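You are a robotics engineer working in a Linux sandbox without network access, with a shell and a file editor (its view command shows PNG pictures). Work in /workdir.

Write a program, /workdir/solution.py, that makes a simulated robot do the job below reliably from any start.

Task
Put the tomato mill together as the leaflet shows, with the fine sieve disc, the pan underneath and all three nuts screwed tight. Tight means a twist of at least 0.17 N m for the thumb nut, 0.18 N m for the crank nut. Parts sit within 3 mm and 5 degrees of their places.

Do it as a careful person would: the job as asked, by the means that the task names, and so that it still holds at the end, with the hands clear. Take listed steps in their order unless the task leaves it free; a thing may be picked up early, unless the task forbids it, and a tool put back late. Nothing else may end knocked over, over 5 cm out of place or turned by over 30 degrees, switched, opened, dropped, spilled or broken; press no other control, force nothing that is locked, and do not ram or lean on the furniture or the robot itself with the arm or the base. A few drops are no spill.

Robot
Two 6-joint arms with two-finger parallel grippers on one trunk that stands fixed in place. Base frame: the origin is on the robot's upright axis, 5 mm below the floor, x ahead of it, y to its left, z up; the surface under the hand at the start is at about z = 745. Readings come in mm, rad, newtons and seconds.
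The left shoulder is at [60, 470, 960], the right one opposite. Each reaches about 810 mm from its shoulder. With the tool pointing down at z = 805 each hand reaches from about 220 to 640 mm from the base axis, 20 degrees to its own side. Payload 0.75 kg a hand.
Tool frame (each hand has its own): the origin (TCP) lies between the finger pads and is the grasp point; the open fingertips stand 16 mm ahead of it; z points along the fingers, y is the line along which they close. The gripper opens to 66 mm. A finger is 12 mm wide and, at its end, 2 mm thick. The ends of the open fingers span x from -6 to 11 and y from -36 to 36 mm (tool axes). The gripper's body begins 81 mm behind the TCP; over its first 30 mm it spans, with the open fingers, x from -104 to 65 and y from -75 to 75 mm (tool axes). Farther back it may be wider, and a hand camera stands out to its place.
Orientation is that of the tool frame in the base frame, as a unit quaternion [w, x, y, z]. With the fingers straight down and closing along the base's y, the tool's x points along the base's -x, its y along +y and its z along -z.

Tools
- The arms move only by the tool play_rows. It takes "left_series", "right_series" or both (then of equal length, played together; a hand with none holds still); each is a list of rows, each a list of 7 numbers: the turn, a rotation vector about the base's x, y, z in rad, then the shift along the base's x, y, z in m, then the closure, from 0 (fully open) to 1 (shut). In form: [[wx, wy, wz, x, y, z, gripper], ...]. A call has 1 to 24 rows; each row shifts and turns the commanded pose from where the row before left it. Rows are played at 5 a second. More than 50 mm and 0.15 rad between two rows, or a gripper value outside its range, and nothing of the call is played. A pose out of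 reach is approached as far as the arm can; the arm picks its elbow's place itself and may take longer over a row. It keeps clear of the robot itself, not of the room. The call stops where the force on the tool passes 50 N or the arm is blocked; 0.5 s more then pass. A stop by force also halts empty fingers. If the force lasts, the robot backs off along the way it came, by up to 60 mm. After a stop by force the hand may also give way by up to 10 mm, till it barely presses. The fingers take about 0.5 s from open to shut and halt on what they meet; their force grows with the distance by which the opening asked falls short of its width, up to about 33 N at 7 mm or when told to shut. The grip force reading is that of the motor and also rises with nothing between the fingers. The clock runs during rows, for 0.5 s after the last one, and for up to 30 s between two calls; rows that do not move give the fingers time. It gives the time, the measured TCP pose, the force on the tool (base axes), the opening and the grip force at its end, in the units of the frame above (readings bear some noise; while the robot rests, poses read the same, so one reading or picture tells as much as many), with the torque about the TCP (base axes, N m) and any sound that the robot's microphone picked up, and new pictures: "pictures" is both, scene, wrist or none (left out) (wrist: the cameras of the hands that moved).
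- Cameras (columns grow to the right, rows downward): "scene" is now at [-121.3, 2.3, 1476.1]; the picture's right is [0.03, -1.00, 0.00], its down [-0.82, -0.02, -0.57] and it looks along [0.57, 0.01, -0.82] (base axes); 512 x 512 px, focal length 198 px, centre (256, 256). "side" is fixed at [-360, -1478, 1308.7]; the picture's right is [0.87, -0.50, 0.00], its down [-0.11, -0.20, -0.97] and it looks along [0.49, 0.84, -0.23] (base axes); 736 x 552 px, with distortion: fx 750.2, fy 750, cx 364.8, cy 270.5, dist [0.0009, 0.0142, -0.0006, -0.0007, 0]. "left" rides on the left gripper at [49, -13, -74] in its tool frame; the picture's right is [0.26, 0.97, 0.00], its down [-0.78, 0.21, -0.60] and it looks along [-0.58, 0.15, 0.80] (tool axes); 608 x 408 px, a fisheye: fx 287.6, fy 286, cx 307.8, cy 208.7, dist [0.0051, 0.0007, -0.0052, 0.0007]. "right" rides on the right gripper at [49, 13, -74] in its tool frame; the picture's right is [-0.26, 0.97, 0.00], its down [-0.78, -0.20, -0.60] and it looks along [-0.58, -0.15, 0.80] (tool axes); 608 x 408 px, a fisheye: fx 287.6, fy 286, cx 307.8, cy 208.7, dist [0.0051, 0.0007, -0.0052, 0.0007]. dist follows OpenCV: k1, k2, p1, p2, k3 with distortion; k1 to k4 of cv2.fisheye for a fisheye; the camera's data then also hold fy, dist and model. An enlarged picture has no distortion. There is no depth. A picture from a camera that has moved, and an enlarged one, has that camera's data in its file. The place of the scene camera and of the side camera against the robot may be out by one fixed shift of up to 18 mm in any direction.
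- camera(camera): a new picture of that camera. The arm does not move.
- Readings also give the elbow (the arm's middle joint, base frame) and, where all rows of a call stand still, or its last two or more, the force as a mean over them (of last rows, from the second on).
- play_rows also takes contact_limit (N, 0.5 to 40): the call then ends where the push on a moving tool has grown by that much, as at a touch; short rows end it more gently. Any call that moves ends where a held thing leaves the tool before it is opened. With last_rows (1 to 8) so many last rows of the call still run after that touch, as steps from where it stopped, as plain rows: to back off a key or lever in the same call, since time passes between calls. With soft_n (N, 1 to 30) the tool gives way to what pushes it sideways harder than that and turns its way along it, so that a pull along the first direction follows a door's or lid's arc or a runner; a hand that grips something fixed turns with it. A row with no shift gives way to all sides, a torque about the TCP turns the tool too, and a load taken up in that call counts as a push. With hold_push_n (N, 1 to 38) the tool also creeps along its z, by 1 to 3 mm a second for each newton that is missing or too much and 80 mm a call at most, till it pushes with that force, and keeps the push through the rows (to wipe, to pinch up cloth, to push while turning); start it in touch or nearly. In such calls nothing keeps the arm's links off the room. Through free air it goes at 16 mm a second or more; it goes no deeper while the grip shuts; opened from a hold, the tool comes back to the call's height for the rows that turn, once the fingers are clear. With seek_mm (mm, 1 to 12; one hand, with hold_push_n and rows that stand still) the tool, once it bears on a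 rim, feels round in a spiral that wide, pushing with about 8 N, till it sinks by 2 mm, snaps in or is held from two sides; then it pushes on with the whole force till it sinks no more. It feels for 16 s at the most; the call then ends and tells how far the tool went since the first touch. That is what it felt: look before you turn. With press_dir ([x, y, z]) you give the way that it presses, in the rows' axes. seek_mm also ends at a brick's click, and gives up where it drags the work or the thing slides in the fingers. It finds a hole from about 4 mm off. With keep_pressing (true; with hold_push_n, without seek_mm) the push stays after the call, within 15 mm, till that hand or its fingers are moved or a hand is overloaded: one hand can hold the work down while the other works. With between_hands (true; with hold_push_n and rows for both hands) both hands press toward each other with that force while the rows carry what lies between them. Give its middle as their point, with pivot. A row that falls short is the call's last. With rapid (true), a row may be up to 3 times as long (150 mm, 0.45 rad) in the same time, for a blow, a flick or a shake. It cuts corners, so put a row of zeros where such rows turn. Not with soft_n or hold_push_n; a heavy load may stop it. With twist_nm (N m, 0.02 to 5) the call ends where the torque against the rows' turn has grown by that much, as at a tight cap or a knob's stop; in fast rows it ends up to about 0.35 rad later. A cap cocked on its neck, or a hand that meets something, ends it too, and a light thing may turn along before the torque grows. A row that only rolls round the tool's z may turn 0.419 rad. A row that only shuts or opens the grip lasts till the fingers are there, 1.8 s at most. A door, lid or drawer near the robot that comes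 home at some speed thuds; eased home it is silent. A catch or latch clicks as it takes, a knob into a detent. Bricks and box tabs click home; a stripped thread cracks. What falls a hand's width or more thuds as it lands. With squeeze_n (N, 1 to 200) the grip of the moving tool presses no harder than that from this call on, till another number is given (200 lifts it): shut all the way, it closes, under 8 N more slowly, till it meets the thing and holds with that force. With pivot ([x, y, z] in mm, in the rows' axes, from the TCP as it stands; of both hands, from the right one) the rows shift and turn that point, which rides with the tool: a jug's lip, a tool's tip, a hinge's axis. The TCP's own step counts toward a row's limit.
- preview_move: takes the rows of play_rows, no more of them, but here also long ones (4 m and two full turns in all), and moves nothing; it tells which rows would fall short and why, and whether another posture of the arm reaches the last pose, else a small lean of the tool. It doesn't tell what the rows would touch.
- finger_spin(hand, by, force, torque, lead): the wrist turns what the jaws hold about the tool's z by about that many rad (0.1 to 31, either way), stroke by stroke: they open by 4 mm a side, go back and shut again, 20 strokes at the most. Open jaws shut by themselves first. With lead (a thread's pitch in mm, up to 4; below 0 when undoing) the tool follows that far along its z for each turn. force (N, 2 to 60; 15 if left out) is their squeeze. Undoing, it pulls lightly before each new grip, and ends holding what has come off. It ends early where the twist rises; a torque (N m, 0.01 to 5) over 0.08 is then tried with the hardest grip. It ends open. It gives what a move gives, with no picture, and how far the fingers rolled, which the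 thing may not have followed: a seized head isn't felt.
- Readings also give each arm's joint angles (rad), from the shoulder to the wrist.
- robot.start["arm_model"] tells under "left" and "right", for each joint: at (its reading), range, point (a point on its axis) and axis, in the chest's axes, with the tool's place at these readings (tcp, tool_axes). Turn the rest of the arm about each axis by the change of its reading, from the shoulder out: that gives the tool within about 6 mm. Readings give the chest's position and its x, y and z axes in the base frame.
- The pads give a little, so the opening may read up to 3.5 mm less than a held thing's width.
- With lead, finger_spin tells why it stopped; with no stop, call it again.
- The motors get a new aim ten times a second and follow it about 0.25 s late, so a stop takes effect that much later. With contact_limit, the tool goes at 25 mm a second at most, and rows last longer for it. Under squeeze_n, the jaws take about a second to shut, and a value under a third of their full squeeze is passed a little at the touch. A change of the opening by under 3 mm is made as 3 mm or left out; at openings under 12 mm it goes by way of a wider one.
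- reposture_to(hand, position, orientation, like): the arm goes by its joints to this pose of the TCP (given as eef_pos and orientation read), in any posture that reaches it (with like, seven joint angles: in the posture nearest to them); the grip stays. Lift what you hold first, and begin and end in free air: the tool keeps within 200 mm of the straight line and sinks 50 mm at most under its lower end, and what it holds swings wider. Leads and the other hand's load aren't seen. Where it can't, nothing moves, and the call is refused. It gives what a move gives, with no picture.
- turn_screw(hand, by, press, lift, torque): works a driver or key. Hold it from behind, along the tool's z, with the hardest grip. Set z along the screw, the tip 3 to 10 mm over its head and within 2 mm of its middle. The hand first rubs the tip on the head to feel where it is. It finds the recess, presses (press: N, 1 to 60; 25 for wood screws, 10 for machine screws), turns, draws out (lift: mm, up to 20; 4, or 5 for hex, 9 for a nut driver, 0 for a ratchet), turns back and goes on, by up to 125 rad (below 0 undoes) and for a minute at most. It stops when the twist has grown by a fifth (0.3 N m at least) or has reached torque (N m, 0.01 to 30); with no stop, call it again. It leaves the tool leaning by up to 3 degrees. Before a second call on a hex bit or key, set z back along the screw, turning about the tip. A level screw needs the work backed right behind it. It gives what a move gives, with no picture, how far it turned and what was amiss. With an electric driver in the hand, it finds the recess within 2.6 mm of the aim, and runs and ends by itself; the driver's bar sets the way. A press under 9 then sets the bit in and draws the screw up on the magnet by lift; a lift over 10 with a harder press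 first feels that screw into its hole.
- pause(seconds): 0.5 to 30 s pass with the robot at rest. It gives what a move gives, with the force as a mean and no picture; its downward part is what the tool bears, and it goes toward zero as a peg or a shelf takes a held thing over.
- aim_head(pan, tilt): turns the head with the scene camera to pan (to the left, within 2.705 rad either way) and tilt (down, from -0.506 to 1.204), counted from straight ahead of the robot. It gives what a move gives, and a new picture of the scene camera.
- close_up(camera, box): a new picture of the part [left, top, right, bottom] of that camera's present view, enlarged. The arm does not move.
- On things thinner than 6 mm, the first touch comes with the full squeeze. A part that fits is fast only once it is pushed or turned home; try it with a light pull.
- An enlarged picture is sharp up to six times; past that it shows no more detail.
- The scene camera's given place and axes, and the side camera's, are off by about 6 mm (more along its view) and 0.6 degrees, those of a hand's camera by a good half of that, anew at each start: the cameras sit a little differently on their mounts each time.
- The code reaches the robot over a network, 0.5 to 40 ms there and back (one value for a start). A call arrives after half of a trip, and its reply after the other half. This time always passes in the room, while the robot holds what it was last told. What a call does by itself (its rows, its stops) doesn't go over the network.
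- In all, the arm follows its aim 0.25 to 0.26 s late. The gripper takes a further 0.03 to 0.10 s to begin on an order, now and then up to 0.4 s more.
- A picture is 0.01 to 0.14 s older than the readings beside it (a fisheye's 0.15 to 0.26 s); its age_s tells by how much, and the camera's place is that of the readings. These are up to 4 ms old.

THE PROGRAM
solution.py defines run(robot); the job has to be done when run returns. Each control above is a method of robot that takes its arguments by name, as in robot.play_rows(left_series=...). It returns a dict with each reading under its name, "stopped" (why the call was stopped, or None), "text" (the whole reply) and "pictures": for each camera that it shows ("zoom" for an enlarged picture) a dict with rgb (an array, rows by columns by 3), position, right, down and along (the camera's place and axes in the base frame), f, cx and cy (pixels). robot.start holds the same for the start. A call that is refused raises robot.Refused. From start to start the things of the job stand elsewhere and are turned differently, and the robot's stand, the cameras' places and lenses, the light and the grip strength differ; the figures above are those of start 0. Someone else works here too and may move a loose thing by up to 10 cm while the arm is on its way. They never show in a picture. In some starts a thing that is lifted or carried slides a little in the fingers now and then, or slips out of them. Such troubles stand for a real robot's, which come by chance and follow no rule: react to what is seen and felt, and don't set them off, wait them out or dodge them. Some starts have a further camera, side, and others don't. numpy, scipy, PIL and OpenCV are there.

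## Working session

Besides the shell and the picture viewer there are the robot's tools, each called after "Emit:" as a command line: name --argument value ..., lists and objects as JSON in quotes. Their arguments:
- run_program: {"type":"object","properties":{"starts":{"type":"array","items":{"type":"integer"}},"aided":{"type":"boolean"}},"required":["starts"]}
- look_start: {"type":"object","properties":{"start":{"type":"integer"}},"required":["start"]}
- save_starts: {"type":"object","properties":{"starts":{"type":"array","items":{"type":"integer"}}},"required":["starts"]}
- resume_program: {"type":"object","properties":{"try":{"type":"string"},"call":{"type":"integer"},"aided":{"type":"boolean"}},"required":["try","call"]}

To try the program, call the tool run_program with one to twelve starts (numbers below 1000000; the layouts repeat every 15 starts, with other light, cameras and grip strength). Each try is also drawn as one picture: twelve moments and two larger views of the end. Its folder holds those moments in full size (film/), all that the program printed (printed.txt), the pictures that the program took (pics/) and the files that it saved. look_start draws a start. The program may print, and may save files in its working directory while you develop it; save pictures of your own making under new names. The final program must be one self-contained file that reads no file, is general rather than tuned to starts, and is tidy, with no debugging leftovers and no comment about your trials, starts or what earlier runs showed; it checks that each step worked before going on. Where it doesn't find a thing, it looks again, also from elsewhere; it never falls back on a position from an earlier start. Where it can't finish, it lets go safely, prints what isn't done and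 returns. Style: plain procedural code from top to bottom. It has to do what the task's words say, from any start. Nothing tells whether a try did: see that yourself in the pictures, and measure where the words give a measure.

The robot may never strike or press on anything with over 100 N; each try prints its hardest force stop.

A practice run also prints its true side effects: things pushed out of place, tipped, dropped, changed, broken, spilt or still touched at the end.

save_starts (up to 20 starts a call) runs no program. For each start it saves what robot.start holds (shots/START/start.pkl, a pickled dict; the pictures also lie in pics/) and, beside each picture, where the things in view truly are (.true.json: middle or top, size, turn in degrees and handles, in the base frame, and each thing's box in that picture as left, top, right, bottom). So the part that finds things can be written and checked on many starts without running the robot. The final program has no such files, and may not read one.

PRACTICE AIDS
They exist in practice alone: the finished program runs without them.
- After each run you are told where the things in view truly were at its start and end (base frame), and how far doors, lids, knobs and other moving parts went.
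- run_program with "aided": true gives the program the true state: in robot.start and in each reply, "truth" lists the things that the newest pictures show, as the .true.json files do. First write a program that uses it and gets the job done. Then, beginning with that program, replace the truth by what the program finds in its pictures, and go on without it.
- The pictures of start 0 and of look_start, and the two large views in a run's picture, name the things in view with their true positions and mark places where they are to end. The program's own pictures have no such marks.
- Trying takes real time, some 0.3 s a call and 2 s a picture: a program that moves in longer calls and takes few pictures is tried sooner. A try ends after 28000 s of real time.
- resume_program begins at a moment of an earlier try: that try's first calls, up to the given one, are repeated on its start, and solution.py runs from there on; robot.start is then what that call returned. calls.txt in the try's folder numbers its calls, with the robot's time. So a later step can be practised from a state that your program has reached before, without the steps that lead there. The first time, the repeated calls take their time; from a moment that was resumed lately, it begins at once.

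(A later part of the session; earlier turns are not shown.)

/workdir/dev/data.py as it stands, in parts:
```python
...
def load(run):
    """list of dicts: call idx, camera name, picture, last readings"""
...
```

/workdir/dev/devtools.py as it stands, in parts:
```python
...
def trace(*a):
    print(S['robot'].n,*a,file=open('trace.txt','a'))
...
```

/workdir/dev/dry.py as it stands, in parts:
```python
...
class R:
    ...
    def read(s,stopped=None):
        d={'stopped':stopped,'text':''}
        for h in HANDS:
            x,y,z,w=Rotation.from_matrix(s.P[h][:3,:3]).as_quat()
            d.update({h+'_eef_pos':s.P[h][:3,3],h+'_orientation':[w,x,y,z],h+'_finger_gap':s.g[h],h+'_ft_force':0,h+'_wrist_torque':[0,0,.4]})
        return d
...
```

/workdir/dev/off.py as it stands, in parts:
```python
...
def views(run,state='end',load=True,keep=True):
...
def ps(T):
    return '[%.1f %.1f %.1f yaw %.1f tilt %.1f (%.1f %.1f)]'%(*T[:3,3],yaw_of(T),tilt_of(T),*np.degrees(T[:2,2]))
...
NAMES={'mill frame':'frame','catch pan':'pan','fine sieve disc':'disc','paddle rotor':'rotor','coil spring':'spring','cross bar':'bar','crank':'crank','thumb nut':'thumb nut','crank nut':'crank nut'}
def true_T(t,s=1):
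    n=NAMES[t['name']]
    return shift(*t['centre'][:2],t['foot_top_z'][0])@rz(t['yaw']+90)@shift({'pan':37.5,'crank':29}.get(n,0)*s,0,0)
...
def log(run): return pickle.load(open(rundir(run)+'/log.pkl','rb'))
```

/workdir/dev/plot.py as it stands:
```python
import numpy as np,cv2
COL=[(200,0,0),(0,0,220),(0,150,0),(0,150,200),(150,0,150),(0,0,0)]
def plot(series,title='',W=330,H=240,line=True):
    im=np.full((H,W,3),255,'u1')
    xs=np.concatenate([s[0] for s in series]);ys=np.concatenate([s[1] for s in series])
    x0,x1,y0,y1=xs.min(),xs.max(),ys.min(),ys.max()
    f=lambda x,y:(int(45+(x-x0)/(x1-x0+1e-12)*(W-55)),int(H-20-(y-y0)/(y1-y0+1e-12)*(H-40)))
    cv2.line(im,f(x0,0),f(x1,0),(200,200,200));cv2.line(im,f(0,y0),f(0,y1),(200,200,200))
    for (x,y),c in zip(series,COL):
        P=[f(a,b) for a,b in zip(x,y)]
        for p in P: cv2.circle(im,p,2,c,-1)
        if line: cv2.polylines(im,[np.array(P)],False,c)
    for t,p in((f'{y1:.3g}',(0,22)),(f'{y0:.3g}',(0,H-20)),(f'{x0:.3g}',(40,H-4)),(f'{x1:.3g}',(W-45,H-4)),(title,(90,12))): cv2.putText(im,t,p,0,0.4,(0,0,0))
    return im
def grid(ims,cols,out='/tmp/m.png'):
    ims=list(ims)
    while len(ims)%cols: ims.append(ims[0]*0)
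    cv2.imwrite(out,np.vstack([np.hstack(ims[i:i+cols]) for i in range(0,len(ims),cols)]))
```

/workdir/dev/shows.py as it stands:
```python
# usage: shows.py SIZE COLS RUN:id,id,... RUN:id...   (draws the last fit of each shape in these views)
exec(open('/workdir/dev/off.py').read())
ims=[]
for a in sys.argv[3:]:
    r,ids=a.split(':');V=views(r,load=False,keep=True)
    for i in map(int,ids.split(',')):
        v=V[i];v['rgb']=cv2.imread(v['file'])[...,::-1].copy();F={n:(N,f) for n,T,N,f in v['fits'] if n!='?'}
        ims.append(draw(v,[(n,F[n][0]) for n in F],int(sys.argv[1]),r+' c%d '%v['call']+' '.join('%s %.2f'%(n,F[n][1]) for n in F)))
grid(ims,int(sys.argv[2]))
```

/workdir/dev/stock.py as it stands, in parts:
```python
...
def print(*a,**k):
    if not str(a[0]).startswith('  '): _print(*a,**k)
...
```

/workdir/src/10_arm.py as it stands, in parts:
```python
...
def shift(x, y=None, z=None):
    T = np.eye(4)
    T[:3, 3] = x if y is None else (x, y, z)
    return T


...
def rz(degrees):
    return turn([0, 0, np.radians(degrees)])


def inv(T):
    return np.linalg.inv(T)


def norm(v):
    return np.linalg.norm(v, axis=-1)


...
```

```bash
cd /workdir && awk '$1>=370 && $1<=455' runs/028_start11/trace.txt | cut -c1-120; python3 dev/shows.py 400 4 28_11:85,86,87,88,89,90,93,94
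```

```text
370   held bar [85, 86] 0.86 0.86 [0.1 0.0 -0.1 yaw -0.0 tilt 0.2 0.1] 24.5
370 [-0.3  0.1 -0.2] [  2.1  -1.6 -44.5] [8.1, 16.3, -0.3] 0
371 [-0.4  0.2 -0.2] [ -0.7  -0.7 -42.6] [7.7, 14.7, 0.3] 0
372 [-0.4 -0.1 -0.1] [  0.4  -0.4 -42.7] [2.8, 6.7, -1.4] 0
373 [-0.3 -0.1  0.1] [  0.5  -0.1 -42.7] [3.3, 5.9, -1.9] 1
374 [-0.1 -0.2  0.1] [  1.    1.2 -41.9] [0.6, 0.2, -0.3] 2
374   rub at 41.9
375 [ 0.4 -0.1  0.1] [  0.3   3.3 -41.2] [-2.1, -3.4, -1.2] 3
376 [-0.4  0.3  0.1] [ -1.8  -2.8 -40.9] [2.2, 3.7, 2.5] 0
377 [ 0.6 -0.5 -0.2] [  1.2   0.6 -38.8] [-1.6, -4.2, 0.7] 1
378 [ 0.6 -0.5 -0.2] [  1.1   0.6 -37.2] [0.6, 2.2, 3.7] 0
379 [ 0.7 -0.5  0.2] [  0.3  -0.3 -33.6] [0.8, -0.8, 2.1] 0
380 [ 0.6 -0.4  0.2] [  0.1  -0.8 -32.1] [1.2, 1.7, 3.5] 0
381 [ 1.1 -0.3 -0.2] [ -0.8   0.4 -28.4] [-1.3, -2.6, 0.9] 0
382 [ 1.1 -0.5 -0.2] [  0.    0.2 -26.9] [1.3, 2.1, 3.4] 0
383 [ 1.2 -0.6  0. ] [  0.4   0.2 -23.7] [0.4, 2.4, 4.1] 0
384 [ 1.1 -0.6  0. ] [  0.3  -0.3 -21.9] [0.6, 1.5, 2.9] 0
385 [ 1.1 -0.6 -0. ] [  0.2  -0.1 -19.6] [1.3, 3.4, 3.8] 0
386 [ 0.9 -0.6  0.1] [  0.3  -0.2 -18.9] [2.2, 5.9, 9.3] 0
387 [ 0.8 -0.6  0.1] [  0.3  -0.2 -18.9] [2.3, 4.6, 10.9] 1
388 [ 0.8 -0.6  0.1] [  0.3  -0.3 -18.8] [4.0, 7.8, 12.6] 2
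388   rub at 18.8
389 [ 0.7 -0.4 -0. ] [  0.2  -0.2 -18.8] [3.0, 5.7, 11.0] 3
390 [ 1.1 -0.7  0.1] [  1.1   1.4 -18.9] [-0.4, -0.3, 9.2] 4
391 [ 0.9 -0.6 -0. ] [  0.8   1.  -18.8] [3.9, 6.7, 12.0] 5
392 [ 1.1 -0.7 -0.3] [  1.    1.6 -18.8] [-0.9, 0.2, 9.5] 6
393 [ 0.9 -0.6 -0.3] [  0.6   1.5 -18.7] [0.1, 1.3, 12.2] 7
394 [ 0.9 -0.5 -0.2] [ -0.3  -0.6 -18.7] [-1.7, -4.1, 13.2] 0
395 [ 0.7 -0.4 -0.2] [ -0.7  -1.3 -18.5] [3.1, 3.5, 17.3] 1
396 [ 0.7 -0.4 -0.2] [ -0.7  -1.2 -18.5] [-0.5, -0.7, 12.6] 2
396   rub at 18.5
397 [ 0.8 -0.5  0.1] [ -0.5  -0.2 -18.4] [1.2, 3.4, 12.7] 3
398 [ 0.9 -0.6  0.1] [ -0.5  -0.1 -18.4] [-4.7, -5.7, 9.7] 4
399 [ 0.8 -0.6  0.1] [ -0.5  -0.1 -18.4] [4.1, 8.1, 15.8] 5
400 [ 0.9 -0.6  0.1] [ -0.2   0.2 -18.6] [2.9, 4.9, 15.7] 6
401 [ 1.2 -0.7  0.2] [  0.3   1.2 -18.6] [-3.4, -5.3, 11.8] 7
402 [ 1.1 -0.8 -0. ] [  0.1   1.1 -18.5] [-3.1, -5.7, 12.8] 8
403 [ 1.4 -0.8 -0. ] [  0.7   1.8 -18.2] [2.7, 4.3, 15.7] 9
404 [ 1.  -0.7 -0.4] [  0.3   0.9 -17.8] [0.5, 0.9, 14.9] 10
405 [ 0.9 -0.7 -0.3] [ -0.1  -0.1 -17.8] [-0.8, -3.1, 16.0] 0
406 [ 0.8 -0.6 -0.2] [ -0.1  -0.3 -17.8] [-0.6, -2.5, 16.8] 1
407 [ 0.9 -0.6 -0.2] [ -0.2  -0.3 -17.8] [1.0, -0.1, 17.4] 2
407   rub at 17.8
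408 [ 1.  -0.3 -0.1] [ -0.2  -0.4 -17.8] [1.5, 2.3, 18.1] 3
409 [ 0.8 -0.2  0.2] [ -0.4  -0.9 -17.9] [0.3, 1.0, 17.0] 4
410 [ 1.1 -0.3  0.5] [ -0.2  -0.6 -17.9] [1.5, 1.4, 18.4] 5
411 [ 0.9 -0.2  0.5] [ -0.6  -1.1 -17.8] [-1.7, -3.8, 16.7] 6
412 [ 0.8 -0.2  1. ] [ -0.6  -1.1 -17.6] [0.8, 1.1, 17.9] 7
413 [ 1.  -0.3  1. ] [ -0.1  -0.3 -17.2] [-2.8, -4.8, 16.1] 8
414 [ 1.3 -0.5  0.7] [  0.4   0.5 -17. ] [0.7, 0.3, 18.9] 9
415 [ 1.2 -0.4  0.3] [  0.1   1.1 -16.3] [2.3, 2.6, 17.8] 10
416 [ 1.2 -0.4  0.3] [  0.    0.  -16.3] [0.3, -1.7, 17.7] 0
417 [ 0.9 -0.3  0.3] [ -0.   -0.1 -16.3] [1.9, 2.3, 20.2] 1
418 [ 0.8 -0.5  0.3] [ -0.   -0.1 -16.2] [-0.7, -0.8, 18.3] 2
418   rub at 16.2
419 [ 0.7 -0.6  0.1] [ -0.2  -0.5 -16.2] [2.0, 2.8, 21.7] 3
420 [ 0.5 -0.7  0.1] [ -0.3  -1.  -16.2] [-3.0, -5.9, 18.4] 4
421 [ 0.4 -0.7  0.1] [ -0.2  -0.9 -16.1] [-3.6, -5.1, 17.1] 5
422 [ 0.7 -0.9  0.2] [ -0.2  -1.  -16.1] [0.0, -0.9, 22.3] 6
423 [ 0.4 -0.6  0.1] [ -0.9  -1.4 -16.1] [0.9, 1.4, 19.2] 7
424 [ 0.8 -0.9  0. ] [  0.1  -0.4 -15.3] [0.4, 0.1, 22.3] 8
425 [ 0.7 -0.9  0. ] [  0.   -0.1 -15.3] [1.7, 0.3, 22.7] 0
426 [ 0.7 -0.4  0. ] [ -0.1  -0.1 -15.2] [2.6, 3.6, 23.3] 1
427 [ 0.7 -0.3  0. ] [ -0.1  -0.1 -15.2] [-2.3, -3.7, 22.1] 2
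427   rub at 15.2
428 [ 0.8 -0.3  0. ] [ -0.1  -0.1 -15.2] [-2.5, -5.6, 21.3] 3
429 [ 2.  -0.8 -0. ] [ 1.4  3.5 -4.7] [-2.0, -3.6, 11.9] 4
430 [ 1.6 -0.7 -0.2] [-0.9 -1.1 -4.6] [-0.5, -2.1, 16.4] 0
431 [ 1.5 -0.8 -0.1] [-1.  -1.1 -4.5] [0.0, -2.3, 16.4] 1
432 [ 1.6 -0.8 -0.1] [-0.6 -0.9 -4.6] [0.0, -1.9, 15.8] 2
432   rub at 4.6
433 [ 1.6 -1.1  0.3] [-0.3 -0.7 -4.5] [0.6, 1.0, 17.8] 3
434 [ 1.6 -1.1  0.5] [-0.4 -0.8 -4.5] [2.9, 4.0, 20.3] 4
435 [ 1.7 -1.2  0.5] [ 0.  -0.6 -4.4] [-0.2, -3.4, 18.3] 5
436 [ 1.7 -1.2  0.4] [-0.1 -0.6 -4.4] [1.1, -0.2, 18.8] 6
437 [ 1.4 -1.1  0.4] [-0.6 -1.  -4. ] [-2.3, -4.6, 16.6] 7
438 [ 1.6 -1.3  0.4] [ 0.6 -1.1 -4.2] [1.1, 0.6, 16.8] 8
439 [ 1.4 -1.2  0.5] [ 0.7 -1.1 -4.3] [3.5, 6.2, 17.4] 9
440 [ 1.7 -1.5  0.2] [ 2.1 -1.2 -3.8] [2.3, 2.5, 19.5] 10
441 [ 1.7 -1.5  0.2] [ 2.4 -1.4 -3.7] [0.2, -1.9, 19.0] 11
442 [ 1.8 -1.5  0.2] [-0.1  0.  -3.7] [-3.3, -5.9, 17.4] 0
443 [ 1.8 -1.3  0.1] [-0.3  0.  -3.8] [-0.7, -2.5, 20.1] 1
444 [ 1.9 -1.   0.1] [-0.6  0.1 -3.7] [-2.7, -6.7, 21.1] 2
444   rub at 3.7
445 [ 1.8 -0.9 -0.1] [-0.9  0.  -3.8] [-2.5, -4.2, 20.2] 3
446 [ 1.7 -0.7 -0.2] [-0.8  0.2 -3.9] [-2.1, -5.9, 18.0] 4
447 [ 1.7 -0.5 -0.2] [-1.   0.2 -3.8] [-1.2, -3.1, 20.3] 5
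448 [ 1.7 -0.4 -0.3] [-1.7  0.4 -3.9] [-0.9, -2.7, 20.9] 6
449 [ 2.  -0.8 -0.2] [ 1.1  0.1 -3.9] [-2.0, -2.3, 21.4] 7
450 [ 1.7 -0.5 -0.4] [-0.2  0.1 -4. ] [0.3, -1.2, 21.8] 8
451 [ 1.9 -0.6 -0.4] [ 0.9  0.  -4. ] [1.0, 3.0, 22.7] 9
452 [ 1.7 -0.7 -0.4] [-0.1 -0.1 -3.8] [2.3, 3.7, 22.1] 10
453 [ 1.6 -0.7 -0.3] [ 0.  -0.2 -3.8] [2.5, 2.5, 22.8] 11
453   lowered 3.8 [ 0.  -0.2] 12
```

View /tmp/m.png

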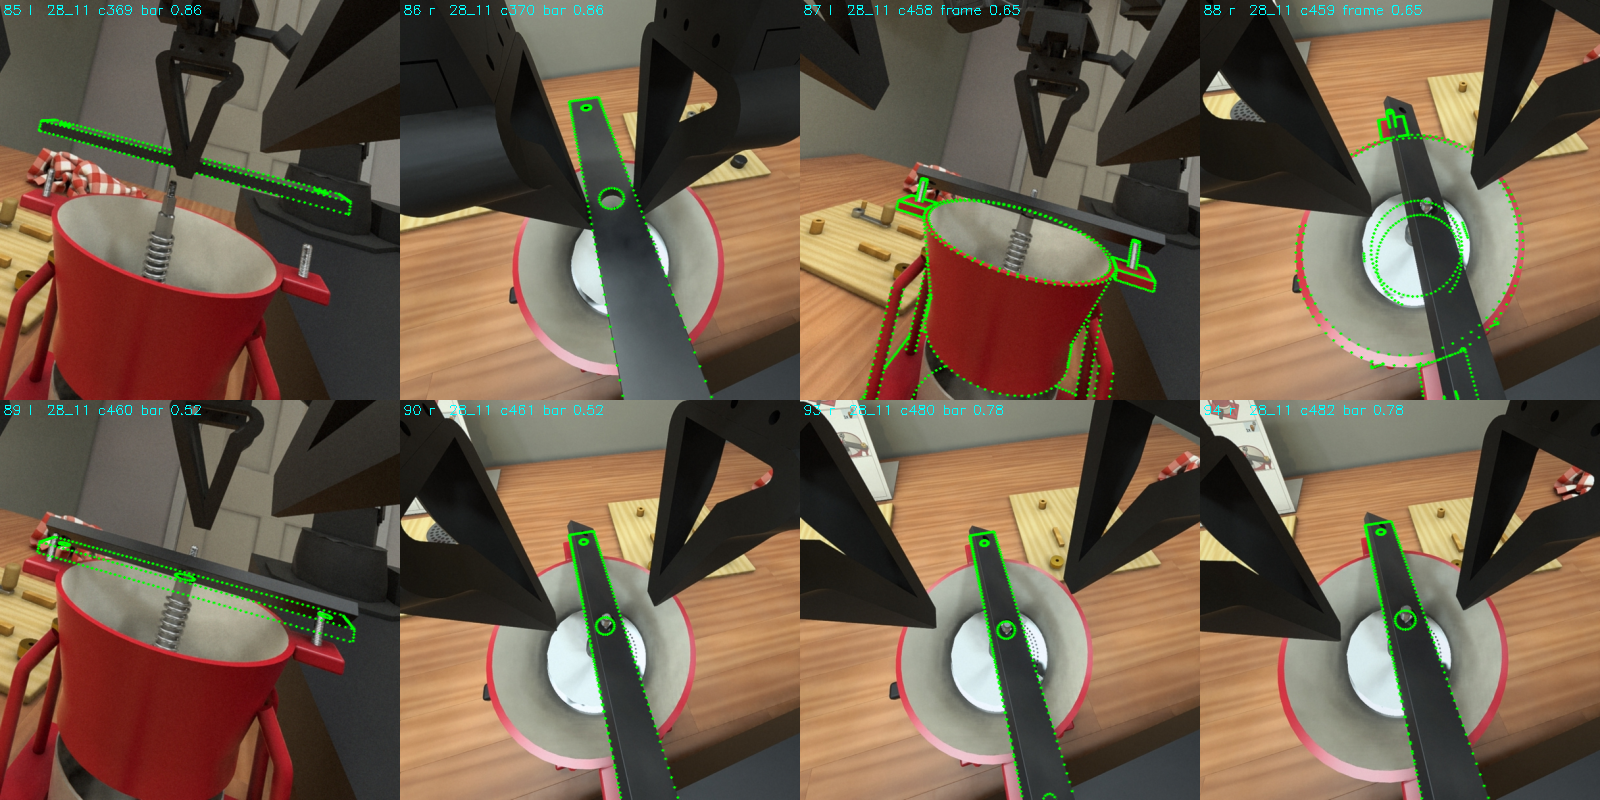

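```bash
cd /workdir && cat > dev/rel.py <<'E'
# usage: rel.py NAME RUN... : estimated vs true pose against the mill, for each fit of that part
exec(open('/workdir/dev/off.py').read())
name=sys.argv[1]
for r in sys.argv[2:]:
    V=views(r,load=False);L=log(r);mill=None
    for v in V:
        F={n:(N,f) for n,T,N,f in v['fits']}
        if 'frame' in F: mill=F['frame'][0]
        if name in F and mill is not None and v['camera']=='right' and norm((F[name][0]-mill)[:2,3])<120:
            tr={}
            for c in (v['call']-1,v['call']):
                for t in L[c][2].get('truth',[]): tr[NAMES.get(t['name'])]=t
            if name in tr and 'frame' in tr:
                M=true_T(tr['frame']);B=shift(tr[name]['centre'])@rz(tr[name].get('yaw',0)+90)
                print(r,v['id'],'est',ps(inv(mill)@F[name][0]),'true',ps(inv(M)@B),tr[name].get('tilt'))
E
python3 dev/rel.py bar 28_11 28_8 28_10 28_13 28_14 26_9 26_13; python3 - <<'E'
import pickle
L=pickle.load(open('/workdir/runs/028_start11/log.pkl','rb'))
print([t for t in L[370][2].get('truth',[]) if t['name'] in('cross bar','mill frame')])
E
for r in 028_start8 028_start10 028_start13 028_start14 026_start9 026_start13 026_start10 025_start0 025_start2 025_start4 025_start7; do echo $r; grep -A8 "held bar" runs/$r/out.txt | grep "rub\|lowered\|FITTED bar"; done
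```

```text
28_11 82 est [-1.6 0.4 205.3 yaw -0.1 tilt 1.2 (-1.1 -0.5)] true [-1.0 -0.0 210.0 yaw 0.0 tilt 0.0 (0.0 0.0)] 0
28_11 86 est [-1.5 -2.2 190.8 yaw 0.2 tilt 0.4 (0.3 -0.1)] true [-0.9 -2.0 195.0 yaw 0.0 tilt 0.0 (0.0 0.0)] 1
28_11 90 est [8.6 -4.6 151.9 yaw -0.0 tilt 1.2 (0.6 1.0)] true [9.2 -5.7 166.0 yaw 0.0 tilt 0.0 (0.0 0.0)] 35
28_11 93 est [7.7 -4.8 154.6 yaw 0.2 tilt 2.1 (2.1 -0.0)] true [9.2 -5.7 166.0 yaw 0.0 tilt 0.0 (0.0 0.0)] 35
28_11 94 est [7.7 -4.8 154.6 yaw 0.2 tilt 2.1 (2.1 -0.0)] true [9.2 -5.7 166.0 yaw 0.0 tilt 0.0 (0.0 0.0)] 35
28_11 96 est [-1.6 0.6 215.3 yaw 0.2 tilt 1.8 (1.7 -0.4)] true [-1.0 -0.0 219.0 yaw 0.0 tilt 0.0 (0.0 0.0)] 34
28_11 100 est [-2.4 1.1 187.6 yaw 0.1 tilt 7.5 (7.5 -0.0)] true [-2.0 -0.1 194.0 yaw 0.0 tilt 0.0 (0.0 0.0)] 32
28_11 105 est [13.6 -1.9 146.3 yaw -6.8 tilt 0.9 (-0.6 -0.6)] true [164.9 92.8 14.0 yaw -6.0 tilt 0.0 (0.0 0.0)] 10
28_8 86 est [-0.7 2.2 210.5 yaw 0.1 tilt 2.4 (2.4 -0.6)] true [-1.0 2.0 216.0 yaw 0.0 tilt 0.0 (0.0 0.0)] 1
28_8 90 est [1.3 -0.0 191.1 yaw -0.1 tilt 3.0 (-3.0 -0.2)] true [1.0 0.0 196.0 yaw 0.0 tilt 0.0 (0.0 0.0)] 2
28_8 94 est [-0.0 0.5 149.2 yaw -0.0 tilt 0.7 (-0.7 0.0)] true [-0.0 1.0 154.0 yaw 0.0 tilt 0.0 (0.0 0.0)] 0
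28_10 93 est [-0.1 -0.4 207.6 yaw -0.1 tilt 3.3 (3.3 -0.0)] true [1.0 0.0 212.0 yaw 0.0 tilt 0.0 (0.0 0.0)] 0
28_10 97 est [1.0 -1.1 187.3 yaw -0.3 tilt 4.3 (-4.3 -0.1)] true [1.0 0.0 191.0 yaw 0.0 tilt 0.0 (0.0 0.0)] 4
28_10 101 est [-0.7 0.9 146.8 yaw -0.0 tilt 0.9 (-0.9 0.1)] true [0.0 1.0 151.0 yaw 0.0 tilt 0.0 (0.0 0.0)] 0
28_13 116 est [-0.6 1.1 207.4 yaw -0.3 tilt 0.8 (0.8 -0.0)] true [-0.9 1.1 212.0 yaw 0.0 tilt 0.0 (0.0 0.0)] 0
28_13 120 est [0.4 1.2 191.5 yaw 0.1 tilt 1.2 (-1.1 -0.4)] true [0.1 2.0 196.0 yaw 0.0 tilt 0.0 (0.0 0.0)] 1
28_13 124 est [-0.7 0.7 149.3 yaw 0.2 tilt 0.5 (-0.5 0.1)] true [-0.9 1.1 154.0 yaw 0.0 tilt 0.0 (0.0 0.0)] 0
28_14 93 est [-0.0 -1.3 201.9 yaw -0.9 tilt 1.4 (-1.4 -0.0)] true [0.0 -1.0 207.0 yaw -1.0 tilt 0.0 (0.0 0.0)] 0
28_14 97 est [0.0 -1.2 186.1 yaw -0.3 tilt 0.3 (-0.2 -0.2)] true [0.0 -1.0 191.0 yaw -0.0 tilt 0.0 (0.0 0.0)] 1
28_14 101 est [-0.2 -0.2 144.1 yaw 0.1 tilt 0.9 (-0.9 0.0)] true [0.0 0.0 149.0 yaw 0.0 tilt 0.0 (0.0 0.0)] 0
26_9 85 est [0.7 1.0 205.8 yaw -0.2 tilt 1.0 (-0.9 -0.3)] true [0.0 -0.0 210.0 yaw -0.0 tilt 0.0 (0.0 0.0)] 0
26_9 89 est [-1.4 -0.7 190.6 yaw -0.1 tilt 0.1 (0.1 -0.1)] true [-2.1 -1.9 195.0 yaw -0.0 tilt 0.0 (0.0 0.0)] 1
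26_9 93 est [-0.4 -0.3 147.5 yaw 0.3 tilt 0.8 (-0.8 -0.1)] true [-1.0 -1.0 152.0 yaw -0.0 tilt 0.0 (0.0 0.0)] 0
26_13 101 est [-0.8 -0.6 208.4 yaw -0.4 tilt 3.7 (3.7 0.2)] true [1.0 -0.1 214.0 yaw -1.0 tilt 0.0 (0.0 0.0)] 0
26_13 105 est [2.2 0.6 191.9 yaw -0.2 tilt 3.9 (-3.9 -0.1)] true [3.1 0.7 196.0 yaw -1.0 tilt 0.0 (0.0 0.0)] 4
26_13 109 est [-0.8 0.4 149.5 yaw -0.1 tilt 0.6 (-0.6 -0.0)] true [-0.0 -0.0 154.0 yaw 0.0 tilt 0.0 (0.0 0.0)] 0
[{'name': 'mill frame', 'centre': [285.0, -38.0, 825.0], 'size': [202.0, 153.0, 166.0], 'yaw': 178.0, 'tilt': 0, 'foot_top_z': [742.0, 908.0]}, {'name': 'cross bar', 'centre': [283.0, -37.0, 937.0], 'size': [202.0, 25.0, 8.0], 'yaw': 178.0, 'tilt': 1, 'foot_top_z': [933.0, 942.0]}]
028_start8
412   lowered 0.4 [-1.1 -0.3] 2
420   FITTED bar [-0.0 0.5 149.2 yaw -0.0 tilt -0.7 0.0] [-0.5 -0.  -0. ]
028_start10
456   lowered 0.0 [-0.6 -1.1] 2
464   FITTED bar [-0.7 0.9 146.8 yaw -0.0 tilt -0.8 0.0] [-0.9 -0.7 -0.1]
028_start13
578   lowered -0.3 [-0.4 -0.8] 2
586   FITTED bar [-0.7 0.7 149.3 yaw 0.2 tilt -0.5 0.1] [-0.7 -0.7 -0. ]
028_start14
473   lowered 0.3 [0.4 0.3] 2
481   FITTED bar [-0.2 -0.2 144.1 yaw 0.1 tilt -0.9 0.0] [ 0.2 -0.2 -0.1]
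026_start9
407   lowered 0.3 [-0.2 -0.4] 2
415 FITTED bar [-0.4 -0.3 147.5 yaw 0.3 tilt -0.8 -0.1] [ 0.3 -0.3 -0. ]
026_start13
474   lowered 0.3 [-0.5  0. ] 2
482 FITTED bar [-0.8 0.4 149.5 yaw -0.1 tilt -0.6 -0.0] [-0.3 -0.8 -0.3]
026_start10
380   rub at 12.9
388   lowered 0.4 [-0.5 -0.7] 2
396 FITTED bar [-0.5 -0.7 146.8 yaw -0.0 tilt -0.9 0.0] [ 0.7 -0.5 -0.2]
025_start0
025_start2
025_start4
025_start7
```

```bash
cd /workdir && cat > dev/low.py <<'E'
import sys,re,glob,numpy as np
for f in sorted(sum((glob.glob('/workdir/runs/%03d_start*/trace.txt'%int(r)) for r in sys.argv[1:]),[])):
    rows=[];name=''
    for l in open(f):
        m=re.match(r'(\d+) \[(.*?)\] \[(.*?)\] \[(.*?)\] (\d+)',l)
        if m: rows.append([-float(m[3].split()[2]),float(m[4].split(',')[2]),int(m[5]),*map(float,m[3].split()[:2])])
        elif ' held ' in l: name=l.split('held ')[1].split(' [')[0]
        elif 'lowered' in l:
            a=np.array(rows);rows=[]
            free=a[(a[:,0]>a[-1,0]+1.5)&(np.r_[0,np.diff(a[:,0])]<-0.9)]
            print(f.split('/')[-2][1:],(name or 'pan')[:9].ljust(9),'n',len(a),'freeF %.0f..%.0f'%((free[:,1].min(),free[:,1].max()) if len(free) else (0,0)),'end',a[-1,0],a[-3:,1].round().astype(int),'rms %.1f'%np.sqrt((a[2:,3:]**2).sum(1).mean()),'rubs',a[a[:,2]==3][:,0]);name=''
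E
python3 dev/low.py 26 28
```

```text
26_start10 pan       n 11 freeF 1..2 end 1.0 [2 3 0] rms 1.8 rubs []
26_start10 disc      n 6 freeF 2..3 end 0.1 [3 6 7] rms 1.1 rubs []
26_start10 rotor     n 10 freeF 2..4 end 0.5 [ 7  7 10] rms 1.3 rubs []
26_start10 spring    n 51 freeF 1..7 end -1.6 [8 8 8] rms 0.7 rubs []
26_start10 bar       n 25 freeF 1..4 end 0.4 [5 8 7] rms 1.2 rubs [12.7]
26_start10 thumb nut n 8 freeF 4..6 end 0.3 [12 14 14] rms 0.6 rubs []
26_start12 pan       n 15 freeF 1..3 end 2.3 [3 5 7] rms 1.1 rubs [2.3]
26_start12 pan       n 16 freeF 2..2 end 11.6 [8 7 7] rms 3.1 rubs [11.5]
26_start12 disc      n 6 freeF 1..3 end 0.8 [ 6 10  8] rms 2.5 rubs []
26_start13 pan       n 13 freeF 1..4 end 0.9 [4 7 7] rms 1.1 rubs []
26_start13 pan       n 11 freeF 0..3 end 0.8 [1 5 9] rms 1.4 rubs []
26_start13 disc      n 8 freeF 2..3 end 0.4 [1 7 6] rms 0.8 rubs []
26_start13 rotor     n 18 freeF 1..4 end -0.7 [2 3 5] rms 1.1 rubs []
26_start13 spring    n 33 freeF 2..5 end -1.2 [ 4  9 11] rms 0.8 rubs []
26_start13 bar       n 23 freeF -2..4 end 0.3 [10 14 12] rms 0.8 rubs []
26_start13 thumb nut n 9 freeF 2..4 end 0.3 [ 4  7 12] rms 0.7 rubs []
26_start13 thumb nut n 10 freeF -1..2 end -0.3 [1 2 3] rms 1.1 rubs []
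26_start13 crank     n 16 freeF 1..4 end 0.2 [ 5 10  6] rms 1.1 rubs []
26_start13 crank nut n 9 freeF 3..4 end 1.9 [11 14 12] rms 0.6 rubs [1.9]
26_start8 thing lef n 12 freeF 2..3 end -0.4 [ 2  5 10] rms 0.7 rubs []
26_start9 pan       n 22 freeF 1..2 end 5.2 [7 7 7] rms 2.9 rubs [4.7]
26_start9 disc      n 8 freeF 2..3 end 0.1 [ 6  9 12] rms 0.6 rubs []
26_start9 rotor     n 18 freeF 1..4 end -0.1 [4 5 9] rms 0.8 rubs []
26_start9 spring    n 34 freeF 0..5 end 0.6 [ 8 12 12] rms 0.7 rubs []
26_start9 bar       n 27 freeF -1..4 end 0.3 [11  9 13] rms 0.7 rubs []
26_start9 thumb nut n 13 freeF -1..4 end 0.3 [ 6  9 10] rms 0.9 rubs []
26_start9 thumb nut n 9 freeF 0..1 end 0.7 [-6 -1  4] rms 0.8 rubs []
26_start9 crank     n 16 freeF 2..4 end 1.4 [8 8 7] rms 0.6 rubs [1.4]
26_start9 crank nut n 10 freeF 3..4 end 0.9 [11  8 12] rms 0.7 rubs []
28_start10 pan       n 14 freeF -0..2 end 1.1 [ 4 10 10] rms 1.4 rubs [1.1]
28_start10 disc      n 7 freeF 3..3 end 0.3 [3 6 9] rms 0.4 rubs []
28_start10 rotor     n 11 freeF -0..4 end 0.2 [6 5 7] rms 1.3 rubs []
28_start10 spring    n 34 freeF 0..5 end -1.3 [4 5 8] rms 0.8 rubs []
28_start10 bar       n 21 freeF 1..5 end 0.0 [ 7 11  9] rms 0.8 rubs []
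28_start10 thumb nut n 10 freeF 4..5 end -0.2 [4 5 6] rms 0.6 rubs []
28_start10 thumb nut n 10 freeF 3..4 end 1.1 [ 8  9 11] rms 1.0 rubs [1.1]
28_start10 crank     n 13 freeF 3..5 end 0.5 [ 4  6 10] rms 0.4 rubs []
28_start10 crank nut n 9 freeF 2..5 end 0.5 [ 4 11  6] rms 0.7 rubs []
28_start11 pan       n 13 freeF 0..2 end 1.2 [1 4 8] rms 1.6 rubs []
28_start11 disc      n 8 freeF 2..3 end 0.5 [ 2 10  9] rms 0.9 rubs []
28_start11 rotor     n 18 freeF -3..3 end -0.5 [ 6  7 10] rms 1.2 rubs []
28_start11 spring    n 32 freeF -2..5 end -1.2 [ 3  7 12] rms 0.9 rubs []
28_start11 bar       n 84 freeF 0..4 end 3.8 [23 22 23] rms 1.2 rubs [41.2 18.8 18.4 17.8 16.2 15.2  4.5  3.8]
28_start11 bar       n 28 freeF -1..3 end 13.3 [10  8  7] rms 1.2 rubs [13.7 13.5]
28_start12 pan       n 15 freeF -1..2 end 1.6 [ 7 12 14] rms 1.3 rubs [1.6]
28_start12 disc      n 6 freeF 4..4 end 0.8 [3 7 8] rms 1.8 rubs []
28_start12 rotor     n 60 freeF 1..27 end -4.9 [26 27 26] rms 2.1 rubs [10.3  9.2  7.9  7.9  6.8  4.8  3.2  1.3]
28_start13 thing lef n 14 freeF 2..3 end 1.1 [4 7 7] rms 1.0 rubs []
28_start13 disc      n 6 freeF 1..3 end 0.3 [2 8 8] rms 0.9 rubs []
28_start13 rotor     n 20 freeF 2..3 end -0.1 [3 6 7] rms 0.7 rubs []
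28_start13 spring    n 46 freeF 2..5 end -1.5 [ 6 10  9] rms 1.4 rubs [45.9]
28_start13 spring    n 17 freeF 4..4 end 69.3 [ 7  5 10] rms 2.4 rubs [69.7]
28_start13 spring    n 45 freeF 2..10 end -2.5 [ 3  9 10] rms 1.2 rubs [46.  45.5]
28_start13 bar       n 19 freeF -1..4 end -0.3 [ 3 11  9] rms 0.8 rubs []
28_start13 thumb nut n 9 freeF 2..4 end 0.8 [11 12 11] rms 0.4 rubs []
28_start13 thumb nut n 10 freeF -3..2 end 0.8 [-6  2  7] rms 0.5 rubs []
28_start14 pan       n 11 freeF 1..3 end 0.6 [3 8 8] rms 1.5 rubs []
28_start14 disc      n 8 freeF 1..3 end 0.5 [0 3 4] rms 0.8 rubs []
28_start14 rotor     n 19 freeF 2..5 end 0.3 [4 7 8] rms 1.1 rubs []
28_start14 spring    n 35 freeF 2..5 end -0.1 [ 4  8 10] rms 0.9 rubs []
28_start14 bar       n 27 freeF -1..4 end 0.3 [ 3  9 10] rms 0.8 rubs []
28_start14 thumb nut n 8 freeF 3..4 end -1.5 [ 5 10 13] rms 0.8 rubs []
28_start14 thumb nut n 12 freeF -2..3 end -0.6 [ 7  8 14] rms 1.0 rubs []
28_start14 crank     n 18 freeF 3..5 end -0.2 [ 4  7 11] rms 1.5 rubs []
28_start14 crank nut n 9 freeF 3..5 end -0.7 [ 5 13 12] rms 0.3 rubs []
28_start5 pan       n 18 freeF 1..2 end 9.1 [4 7 6] rms 2.7 rubs [8.8]
28_start5 pan       n 9 freeF 0..2 end 0.1 [2 6 8] rms 1.3 rubs []
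28_start5 disc      n 6 freeF 2..4 end 0.1 [ 6 13  9] rms 1.1 rubs []
28_start8 pan       n 10 freeF 1..2 end 0.1 [3 7 8] rms 1.1 rubs []
28_start8 disc      n 8 freeF 2..3 end 1.1 [11 12 10] rms 0.4 rubs [1.1]
28_start8 rotor     n 14 freeF 1..4 end 0.4 [-1  4  7] rms 0.9 rubs []
28_start8 spring    n 43 freeF -1..5 end -1.8 [ 4  7 12] rms 0.7 rubs []
28_start8 bar       n 16 freeF 1..4 end 0.4 [5 8 9] rms 0.9 rubs []
28_start8 thumb nut n 8 freeF 0..4 end 1.1 [ 6 12 15] rms 0.5 rubs []
28_start8 thumb nut n 12 freeF -2..3 end 1.0 [ 3 10 14] rms 1.3 rubs []
28_start8 crank     n 19 freeF 2..5 end -0.1 [10  8 11] rms 1.0 rubs []
28_start8 crank nut n 11 freeF 4..5 end 1.9 [12 13 12] rms 0.7 rubs [1.9]
```

```bash
cd /workdir && grep -v "^  search\|TIGHTEN" runs/028_start12/out.txt | cut -c1-220 | sed -n '/FITTED disc/,$p'
```

```text
244   FITTED disc [-2.0 0.3 79.0 yaw 44.1 tilt -0.0 -0.1] [-0.3 -2.  -1.2]
251   see frame [60] 0.74 [290.5 -35.5 746.9 yaw -89.8 tilt -0.1 -0.1]
257   see rotor [61] 0.73 [615.2 -139.6 761.0 yaw -1.5 tilt -0.0 0.1]
259   see rotor [62] 0.75 [615.0 -140.0 760.7 yaw -1.6 tilt -0.1 0.1]
259   see rotor [61, 62] 0.75 [615.2 -139.9 760.6 yaw -1.5 tilt -0.0 0.1]
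265 Trying again, as the right arm stopped: stopped in row 5 (right hand): the force on the tool passed its limit at 50 N (the readings are from after the stop); the commanded pose is now the measured one.
274   see frame [63] 0.68 [290.4 -35.0 746.7 yaw -89.8 tilt 0.0 0.0]
279   see frame [64] 0.74 [289.3 -38.9 746.7 yaw -89.9 tilt 0.0 -0.0]
284   held rotor [65, 66] 0.67 0.72 [1.9 0.4 -1.1 yaw -1.5 tilt -0.6 -0.2] 11.3
286   see frame [67, 68] 0.72 [290.3 -35.6 746.6 yaw -89.7 tilt 0.0 0.0]
289   held rotor [69, 70] 0.79 0.79 [-0.0 0.2 -0.1 yaw 0.0 tilt 0.1 0.0] 11.3
300   rub at 10.6
308   rub at 9.6
316   rub at 8.6
321   rub at 8.0
328   rub at 6.9
334   rub at 5.5
339   rub at 4.2
343   rub at 2.8
348   lowered -4.9 [-0.3 -0.3] 0
354   see frame [71, 72] 0.71 [290.1 -35.5 746.7 yaw -89.4 tilt -0.0 -0.0]
356   see rotor [73, 74] 0.15 [8.6 -5.1 75.8 yaw 119.6 tilt -3.1 1.8]
356 Trying again, as the rotor is not where it was expected.
365   see frame [75] 0.69 [290.5 -35.0 746.7 yaw -89.8 tilt -0.0 0.0]
370   see frame [76] 0.72 [290.4 -35.2 746.7 yaw -89.8 tilt 0.0 0.0]
376   see rotor [77] 0.26 [14.3 -10.7 82.8 yaw 124.9 tilt 0.7 -0.5]
376 Trying again, as the rotor is not where it was expected.
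386   see frame [78] 0.72 [290.4 -35.0 746.8 yaw -89.8 tilt -0.0 0.0]
391   see frame [79] 0.72 [290.8 -34.7 746.7 yaw -89.8 tilt -0.0 0.0]
397   search rotor [(0.34, [530, -226]), (0.31, [273, -88]), (0.31, [477, -67])]
397   search rotor [(0.33, [544, -232]), (0.29, [439, -471]), (0.29, [544, -160])]
401   search rotor [(0.59, [461, -73]), (0.48, [393, -554]), (0.44, [482, -135])]
401   search rotor [(0.57, [474, -78]), (0.51, [482, -128]), (0.35, [409, -537])]
407   see rotor [87] 0.19 [474.9 -84.8 761.2 yaw -99.7 tilt -0.0 0.0]
407 Trying again, as the rotor is not where it was expected.
407 Giving up, as a step failed again and again. Not done: rotor, spring, cross bar, first thumb nut, second thumb nut, crank, knob to the front, crank nut.
418 real 854 cpu 120
```

```bash
cd /workdir && grep -v "^  search\|TIGHTEN" runs/028_start12/out.txt | cut -c1-220 | sed -n '/FITTED pan/,/FITTED disc/p' | tail -12; awk '$1>=226 && $1<=240' runs/028_start12/trace.txt | cut -c1-120;  awk '$1>=289 && $1<=305' runs/028_start12/trace.txt | cut -c1-120; python3 dev/shows.py 400 4 28_12:57,58,59,64,69,70,73,74; python3 - <<'E'
import pickle
L=pickle.load(open('/workdir/runs/028_start12/log.pkl','rb'))
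for c in (243,244,251,286,288,289,355,356):
  print(c,[(t['name'][:6],t['centre'],t.get('tilt'),t['foot_top_z']) for t in L[c][2].get('truth',[]) if t['name'] in('fine sieve disc','mill frame','paddle rotor')])
E
```

```text
204   see pan [52] 0.87 [-0.5 0.0 10.0 yaw 0.8 tilt -0.3 -0.2]
204   FITTED pan [-0.5 0.0 10.0 yaw 0.8 tilt -0.3 -0.2] [-0.  -0.5 -0.1]
210   see disc [53] 0.93 [525.2 279.0 757.9 yaw 0.1 tilt -0.0 0.0]
212   see disc [54] 0.91 [525.4 278.9 757.6 yaw 0.2 tilt -0.0 0.0]
212   see disc [53, 54] 0.92 [525.3 279.0 757.6 yaw 0.1 tilt -0.0 0.0]
230   held disc [55] 0.86 0.86 [-1.2 -0.0 -0.4 yaw -0.0 tilt -0.2 -0.0] 16.4
231   see frame [56] 0.82 [289.0 -38.8 746.6 yaw -90.0 tilt 0.0 0.0]
233   held disc [57] 0.88 0.89 [-0.1 0.2 -0.4 yaw 0.0 tilt -0.1 0.1] 16.4
238   lowered 0.8 [-1.  -1.4] 2
243   see frame [58] 0.42 [289.7 -38.9 746.6 yaw -90.0 tilt 0.0 0.0]
244   see disc [59] 0.84 [-2.0 0.3 79.0 yaw 44.1 tilt -0.0 -0.1]
244   FITTED disc [-2.0 0.3 79.0 yaw 44.1 tilt -0.0 -0.1] [-0.3 -2.  -1.2]
230   held disc [55] 0.86 0.86 [-1.2 -0.0 -0.4 yaw -0.0 tilt -0.2 -0.0] 16.4
231   see frame [56] 0.82 [289.0 -38.8 746.6 yaw -90.0 tilt 0.0 0.0]
233   held disc [57] 0.88 0.89 [-0.1 0.2 -0.4 yaw 0.0 tilt -0.1 0.1] 16.4
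233 [-0.6 -0.5  0.2] [-0.6 -2.4 -8.8] [-7.4, 16.2, -0.8] 0
234 [-0.6 -0.1 -0.3] [-0.9 -2.3 -7.3] [-1.6, 4.1, 4.3] 0
235 [-0.4 -0.2 -0.1] [-1.  -1.6 -2.5] [1.0, -0.6, 4.2] 0
236 [-0.3 -0.1  0.1] [-0.9 -1.5 -0.9] [-4.6, 13.8, 3.3] 0
237 [-0.3 -0.1  0.1] [-0.9 -1.5 -0.9] [-3.7, 11.9, 7.1] 0
238 [-0.3  0.1  0.1] [-1.  -1.4 -0.8] [-3.7, 12.9, 7.9] 1
238   lowered 0.8 [-1.  -1.4] 2
289   held rotor [69, 70] 0.79 0.79 [-0.0 0.2 -0.1 yaw 0.0 tilt 0.1 0.0] 11.3
289 [-0.2 -0.  -0.1] [  1.1  -0.2 -26.4] [0.2, 1.7, 1.3] 0
290 [-0.1 -0.1 -0.1] [  0.1  -0.3 -24.2] [-0.5, 1.3, 1.3] 0
291 [-0.1 -0.1 -0. ] [  0.8   0.5 -21.9] [-0.1, 0.7, 1.1] 0
292 [-0.2 -0.  -0.1] [  0.6  -0.  -19.8] [0.1, 1.4, 1.5] 0
293 [-0.2 -0.  -0. ] [  0.2  -0.1 -18.1] [0.1, 1.8, 1.1] 0
294 [-0.2  0.   0. ] [  0.6   0.7 -16.5] [0.5, 2.5, 1.3] 0
295 [-0.   0.4  0.1] [ -1.5   1.5 -13.5] [1.2, 1.2, 0.8] 0
296 [-0.4  0.2  0.2] [ -0.2   0.7 -11.7] [0.5, 1.1, 1.8] 0
297 [-0.9  0.4 -0.1] [ -1.   -1.9 -10.7] [1.9, 5.5, 5.4] 0
298 [-0.9  0.5 -0.1] [ -1.1  -2.1 -10.7] [1.5, 0.9, 3.5] 0
299 [-0.9  0.5 -0.1] [ -1.1  -2.  -10.7] [3.5, 4.4, 4.5] 1
300 [-0.5  0.4 -0.1] [ -0.2  -0.6 -10.6] [1.7, 0.7, 4.4] 2
300   rub at 10.6
301 [-0.1  0.1  0.1] [  0.8   1.3 -10.3] [1.5, -0.6, 3.4] 3
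302 [ 0.3 -0.  -0.1] [  1.9   3.4 -10.1] [0.0, 1.0, 7.3] 4
303 [ 0.1  0.1 -0. ] [  1.3   2.4 -10. ] [2.3, 3.0, 9.2] 5
304 [ 0.2 -0.1  0.1] [  1.9   3.1 -10. ] [1.6, 3.2, 6.1] 6
305 [0.2 0.  0.1] [ 1.5  3.  -9.8] [2.3, 3.1, 8.2] 7
243 [('mill f', [289.0, -36.0, 833.0], 0, [748.0, 919.0]), ('fine s', [289.0, -37.0, 835.0], 0, [825.0, 844.0]), ('paddle', [614.0, -142.0, 814.0], 0, [762.0, 865.0])]
244 [('mill f', [289.0, -36.0, 833.0], 0, [748.0, 919.0]), ('fine s', [289.0, -37.0, 835.0], 0, [825.0, 844.0]), ('paddle', [614.0, -142.0, 814.0], 0, [762.0, 865.0])]
251 [('mill f', [289.0, -36.0, 833.0], 0, [748.0, 919.0]), ('fine s', [289.0, -37.0, 835.0], 0, [825.0, 844.0]), ('paddle', [614.0, -142.0, 814.0], 0, [762.0, 865.0])]
286 [('mill f', [289.0, -36.0, 833.0], 0, [748.0, 919.0]), ('fine s', [289.0, -37.0, 835.0], 0, [825.0, 844.0]), ('paddle', [289.0, -32.0, 927.0], 1, [874.0, 980.0])]
288 [('mill f', [289.0, -36.0, 833.0], 0, [748.0, 919.0]), ('fine s', [289.0, -37.0, 835.0], 0, [825.0, 844.0]), ('paddle', [288.0, -34.0, 910.0], 1, [857.0, 962.0])]
289 [('mill f', [289.0, -36.0, 833.0], 0, [748.0, 919.0]), ('fine s', [289.0, -37.0, 835.0], 0, [825.0, 844.0]), ('paddle', [288.0, -34.0, 910.0], 1, [857.0, 962.0])]
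355 [('mill f', [289.0, -36.0, 833.0], 0, [748.0, 919.0]), ('fine s', [289.0, -37.0, 835.0], 0, [825.0, 844.0]), ('paddle', [270.0, -60.0, 879.0], 40, [801.0, 957.0])]
356 [('mill f', [289.0, -36.0, 833.0], 0, [748.0, 919.0]), ('fine s', [289.0, -37.0, 835.0], 0, [825.0, 844.0]), ('paddle', [270.0, -60.0, 879.0], 40, [801.0, 957.0])]
```

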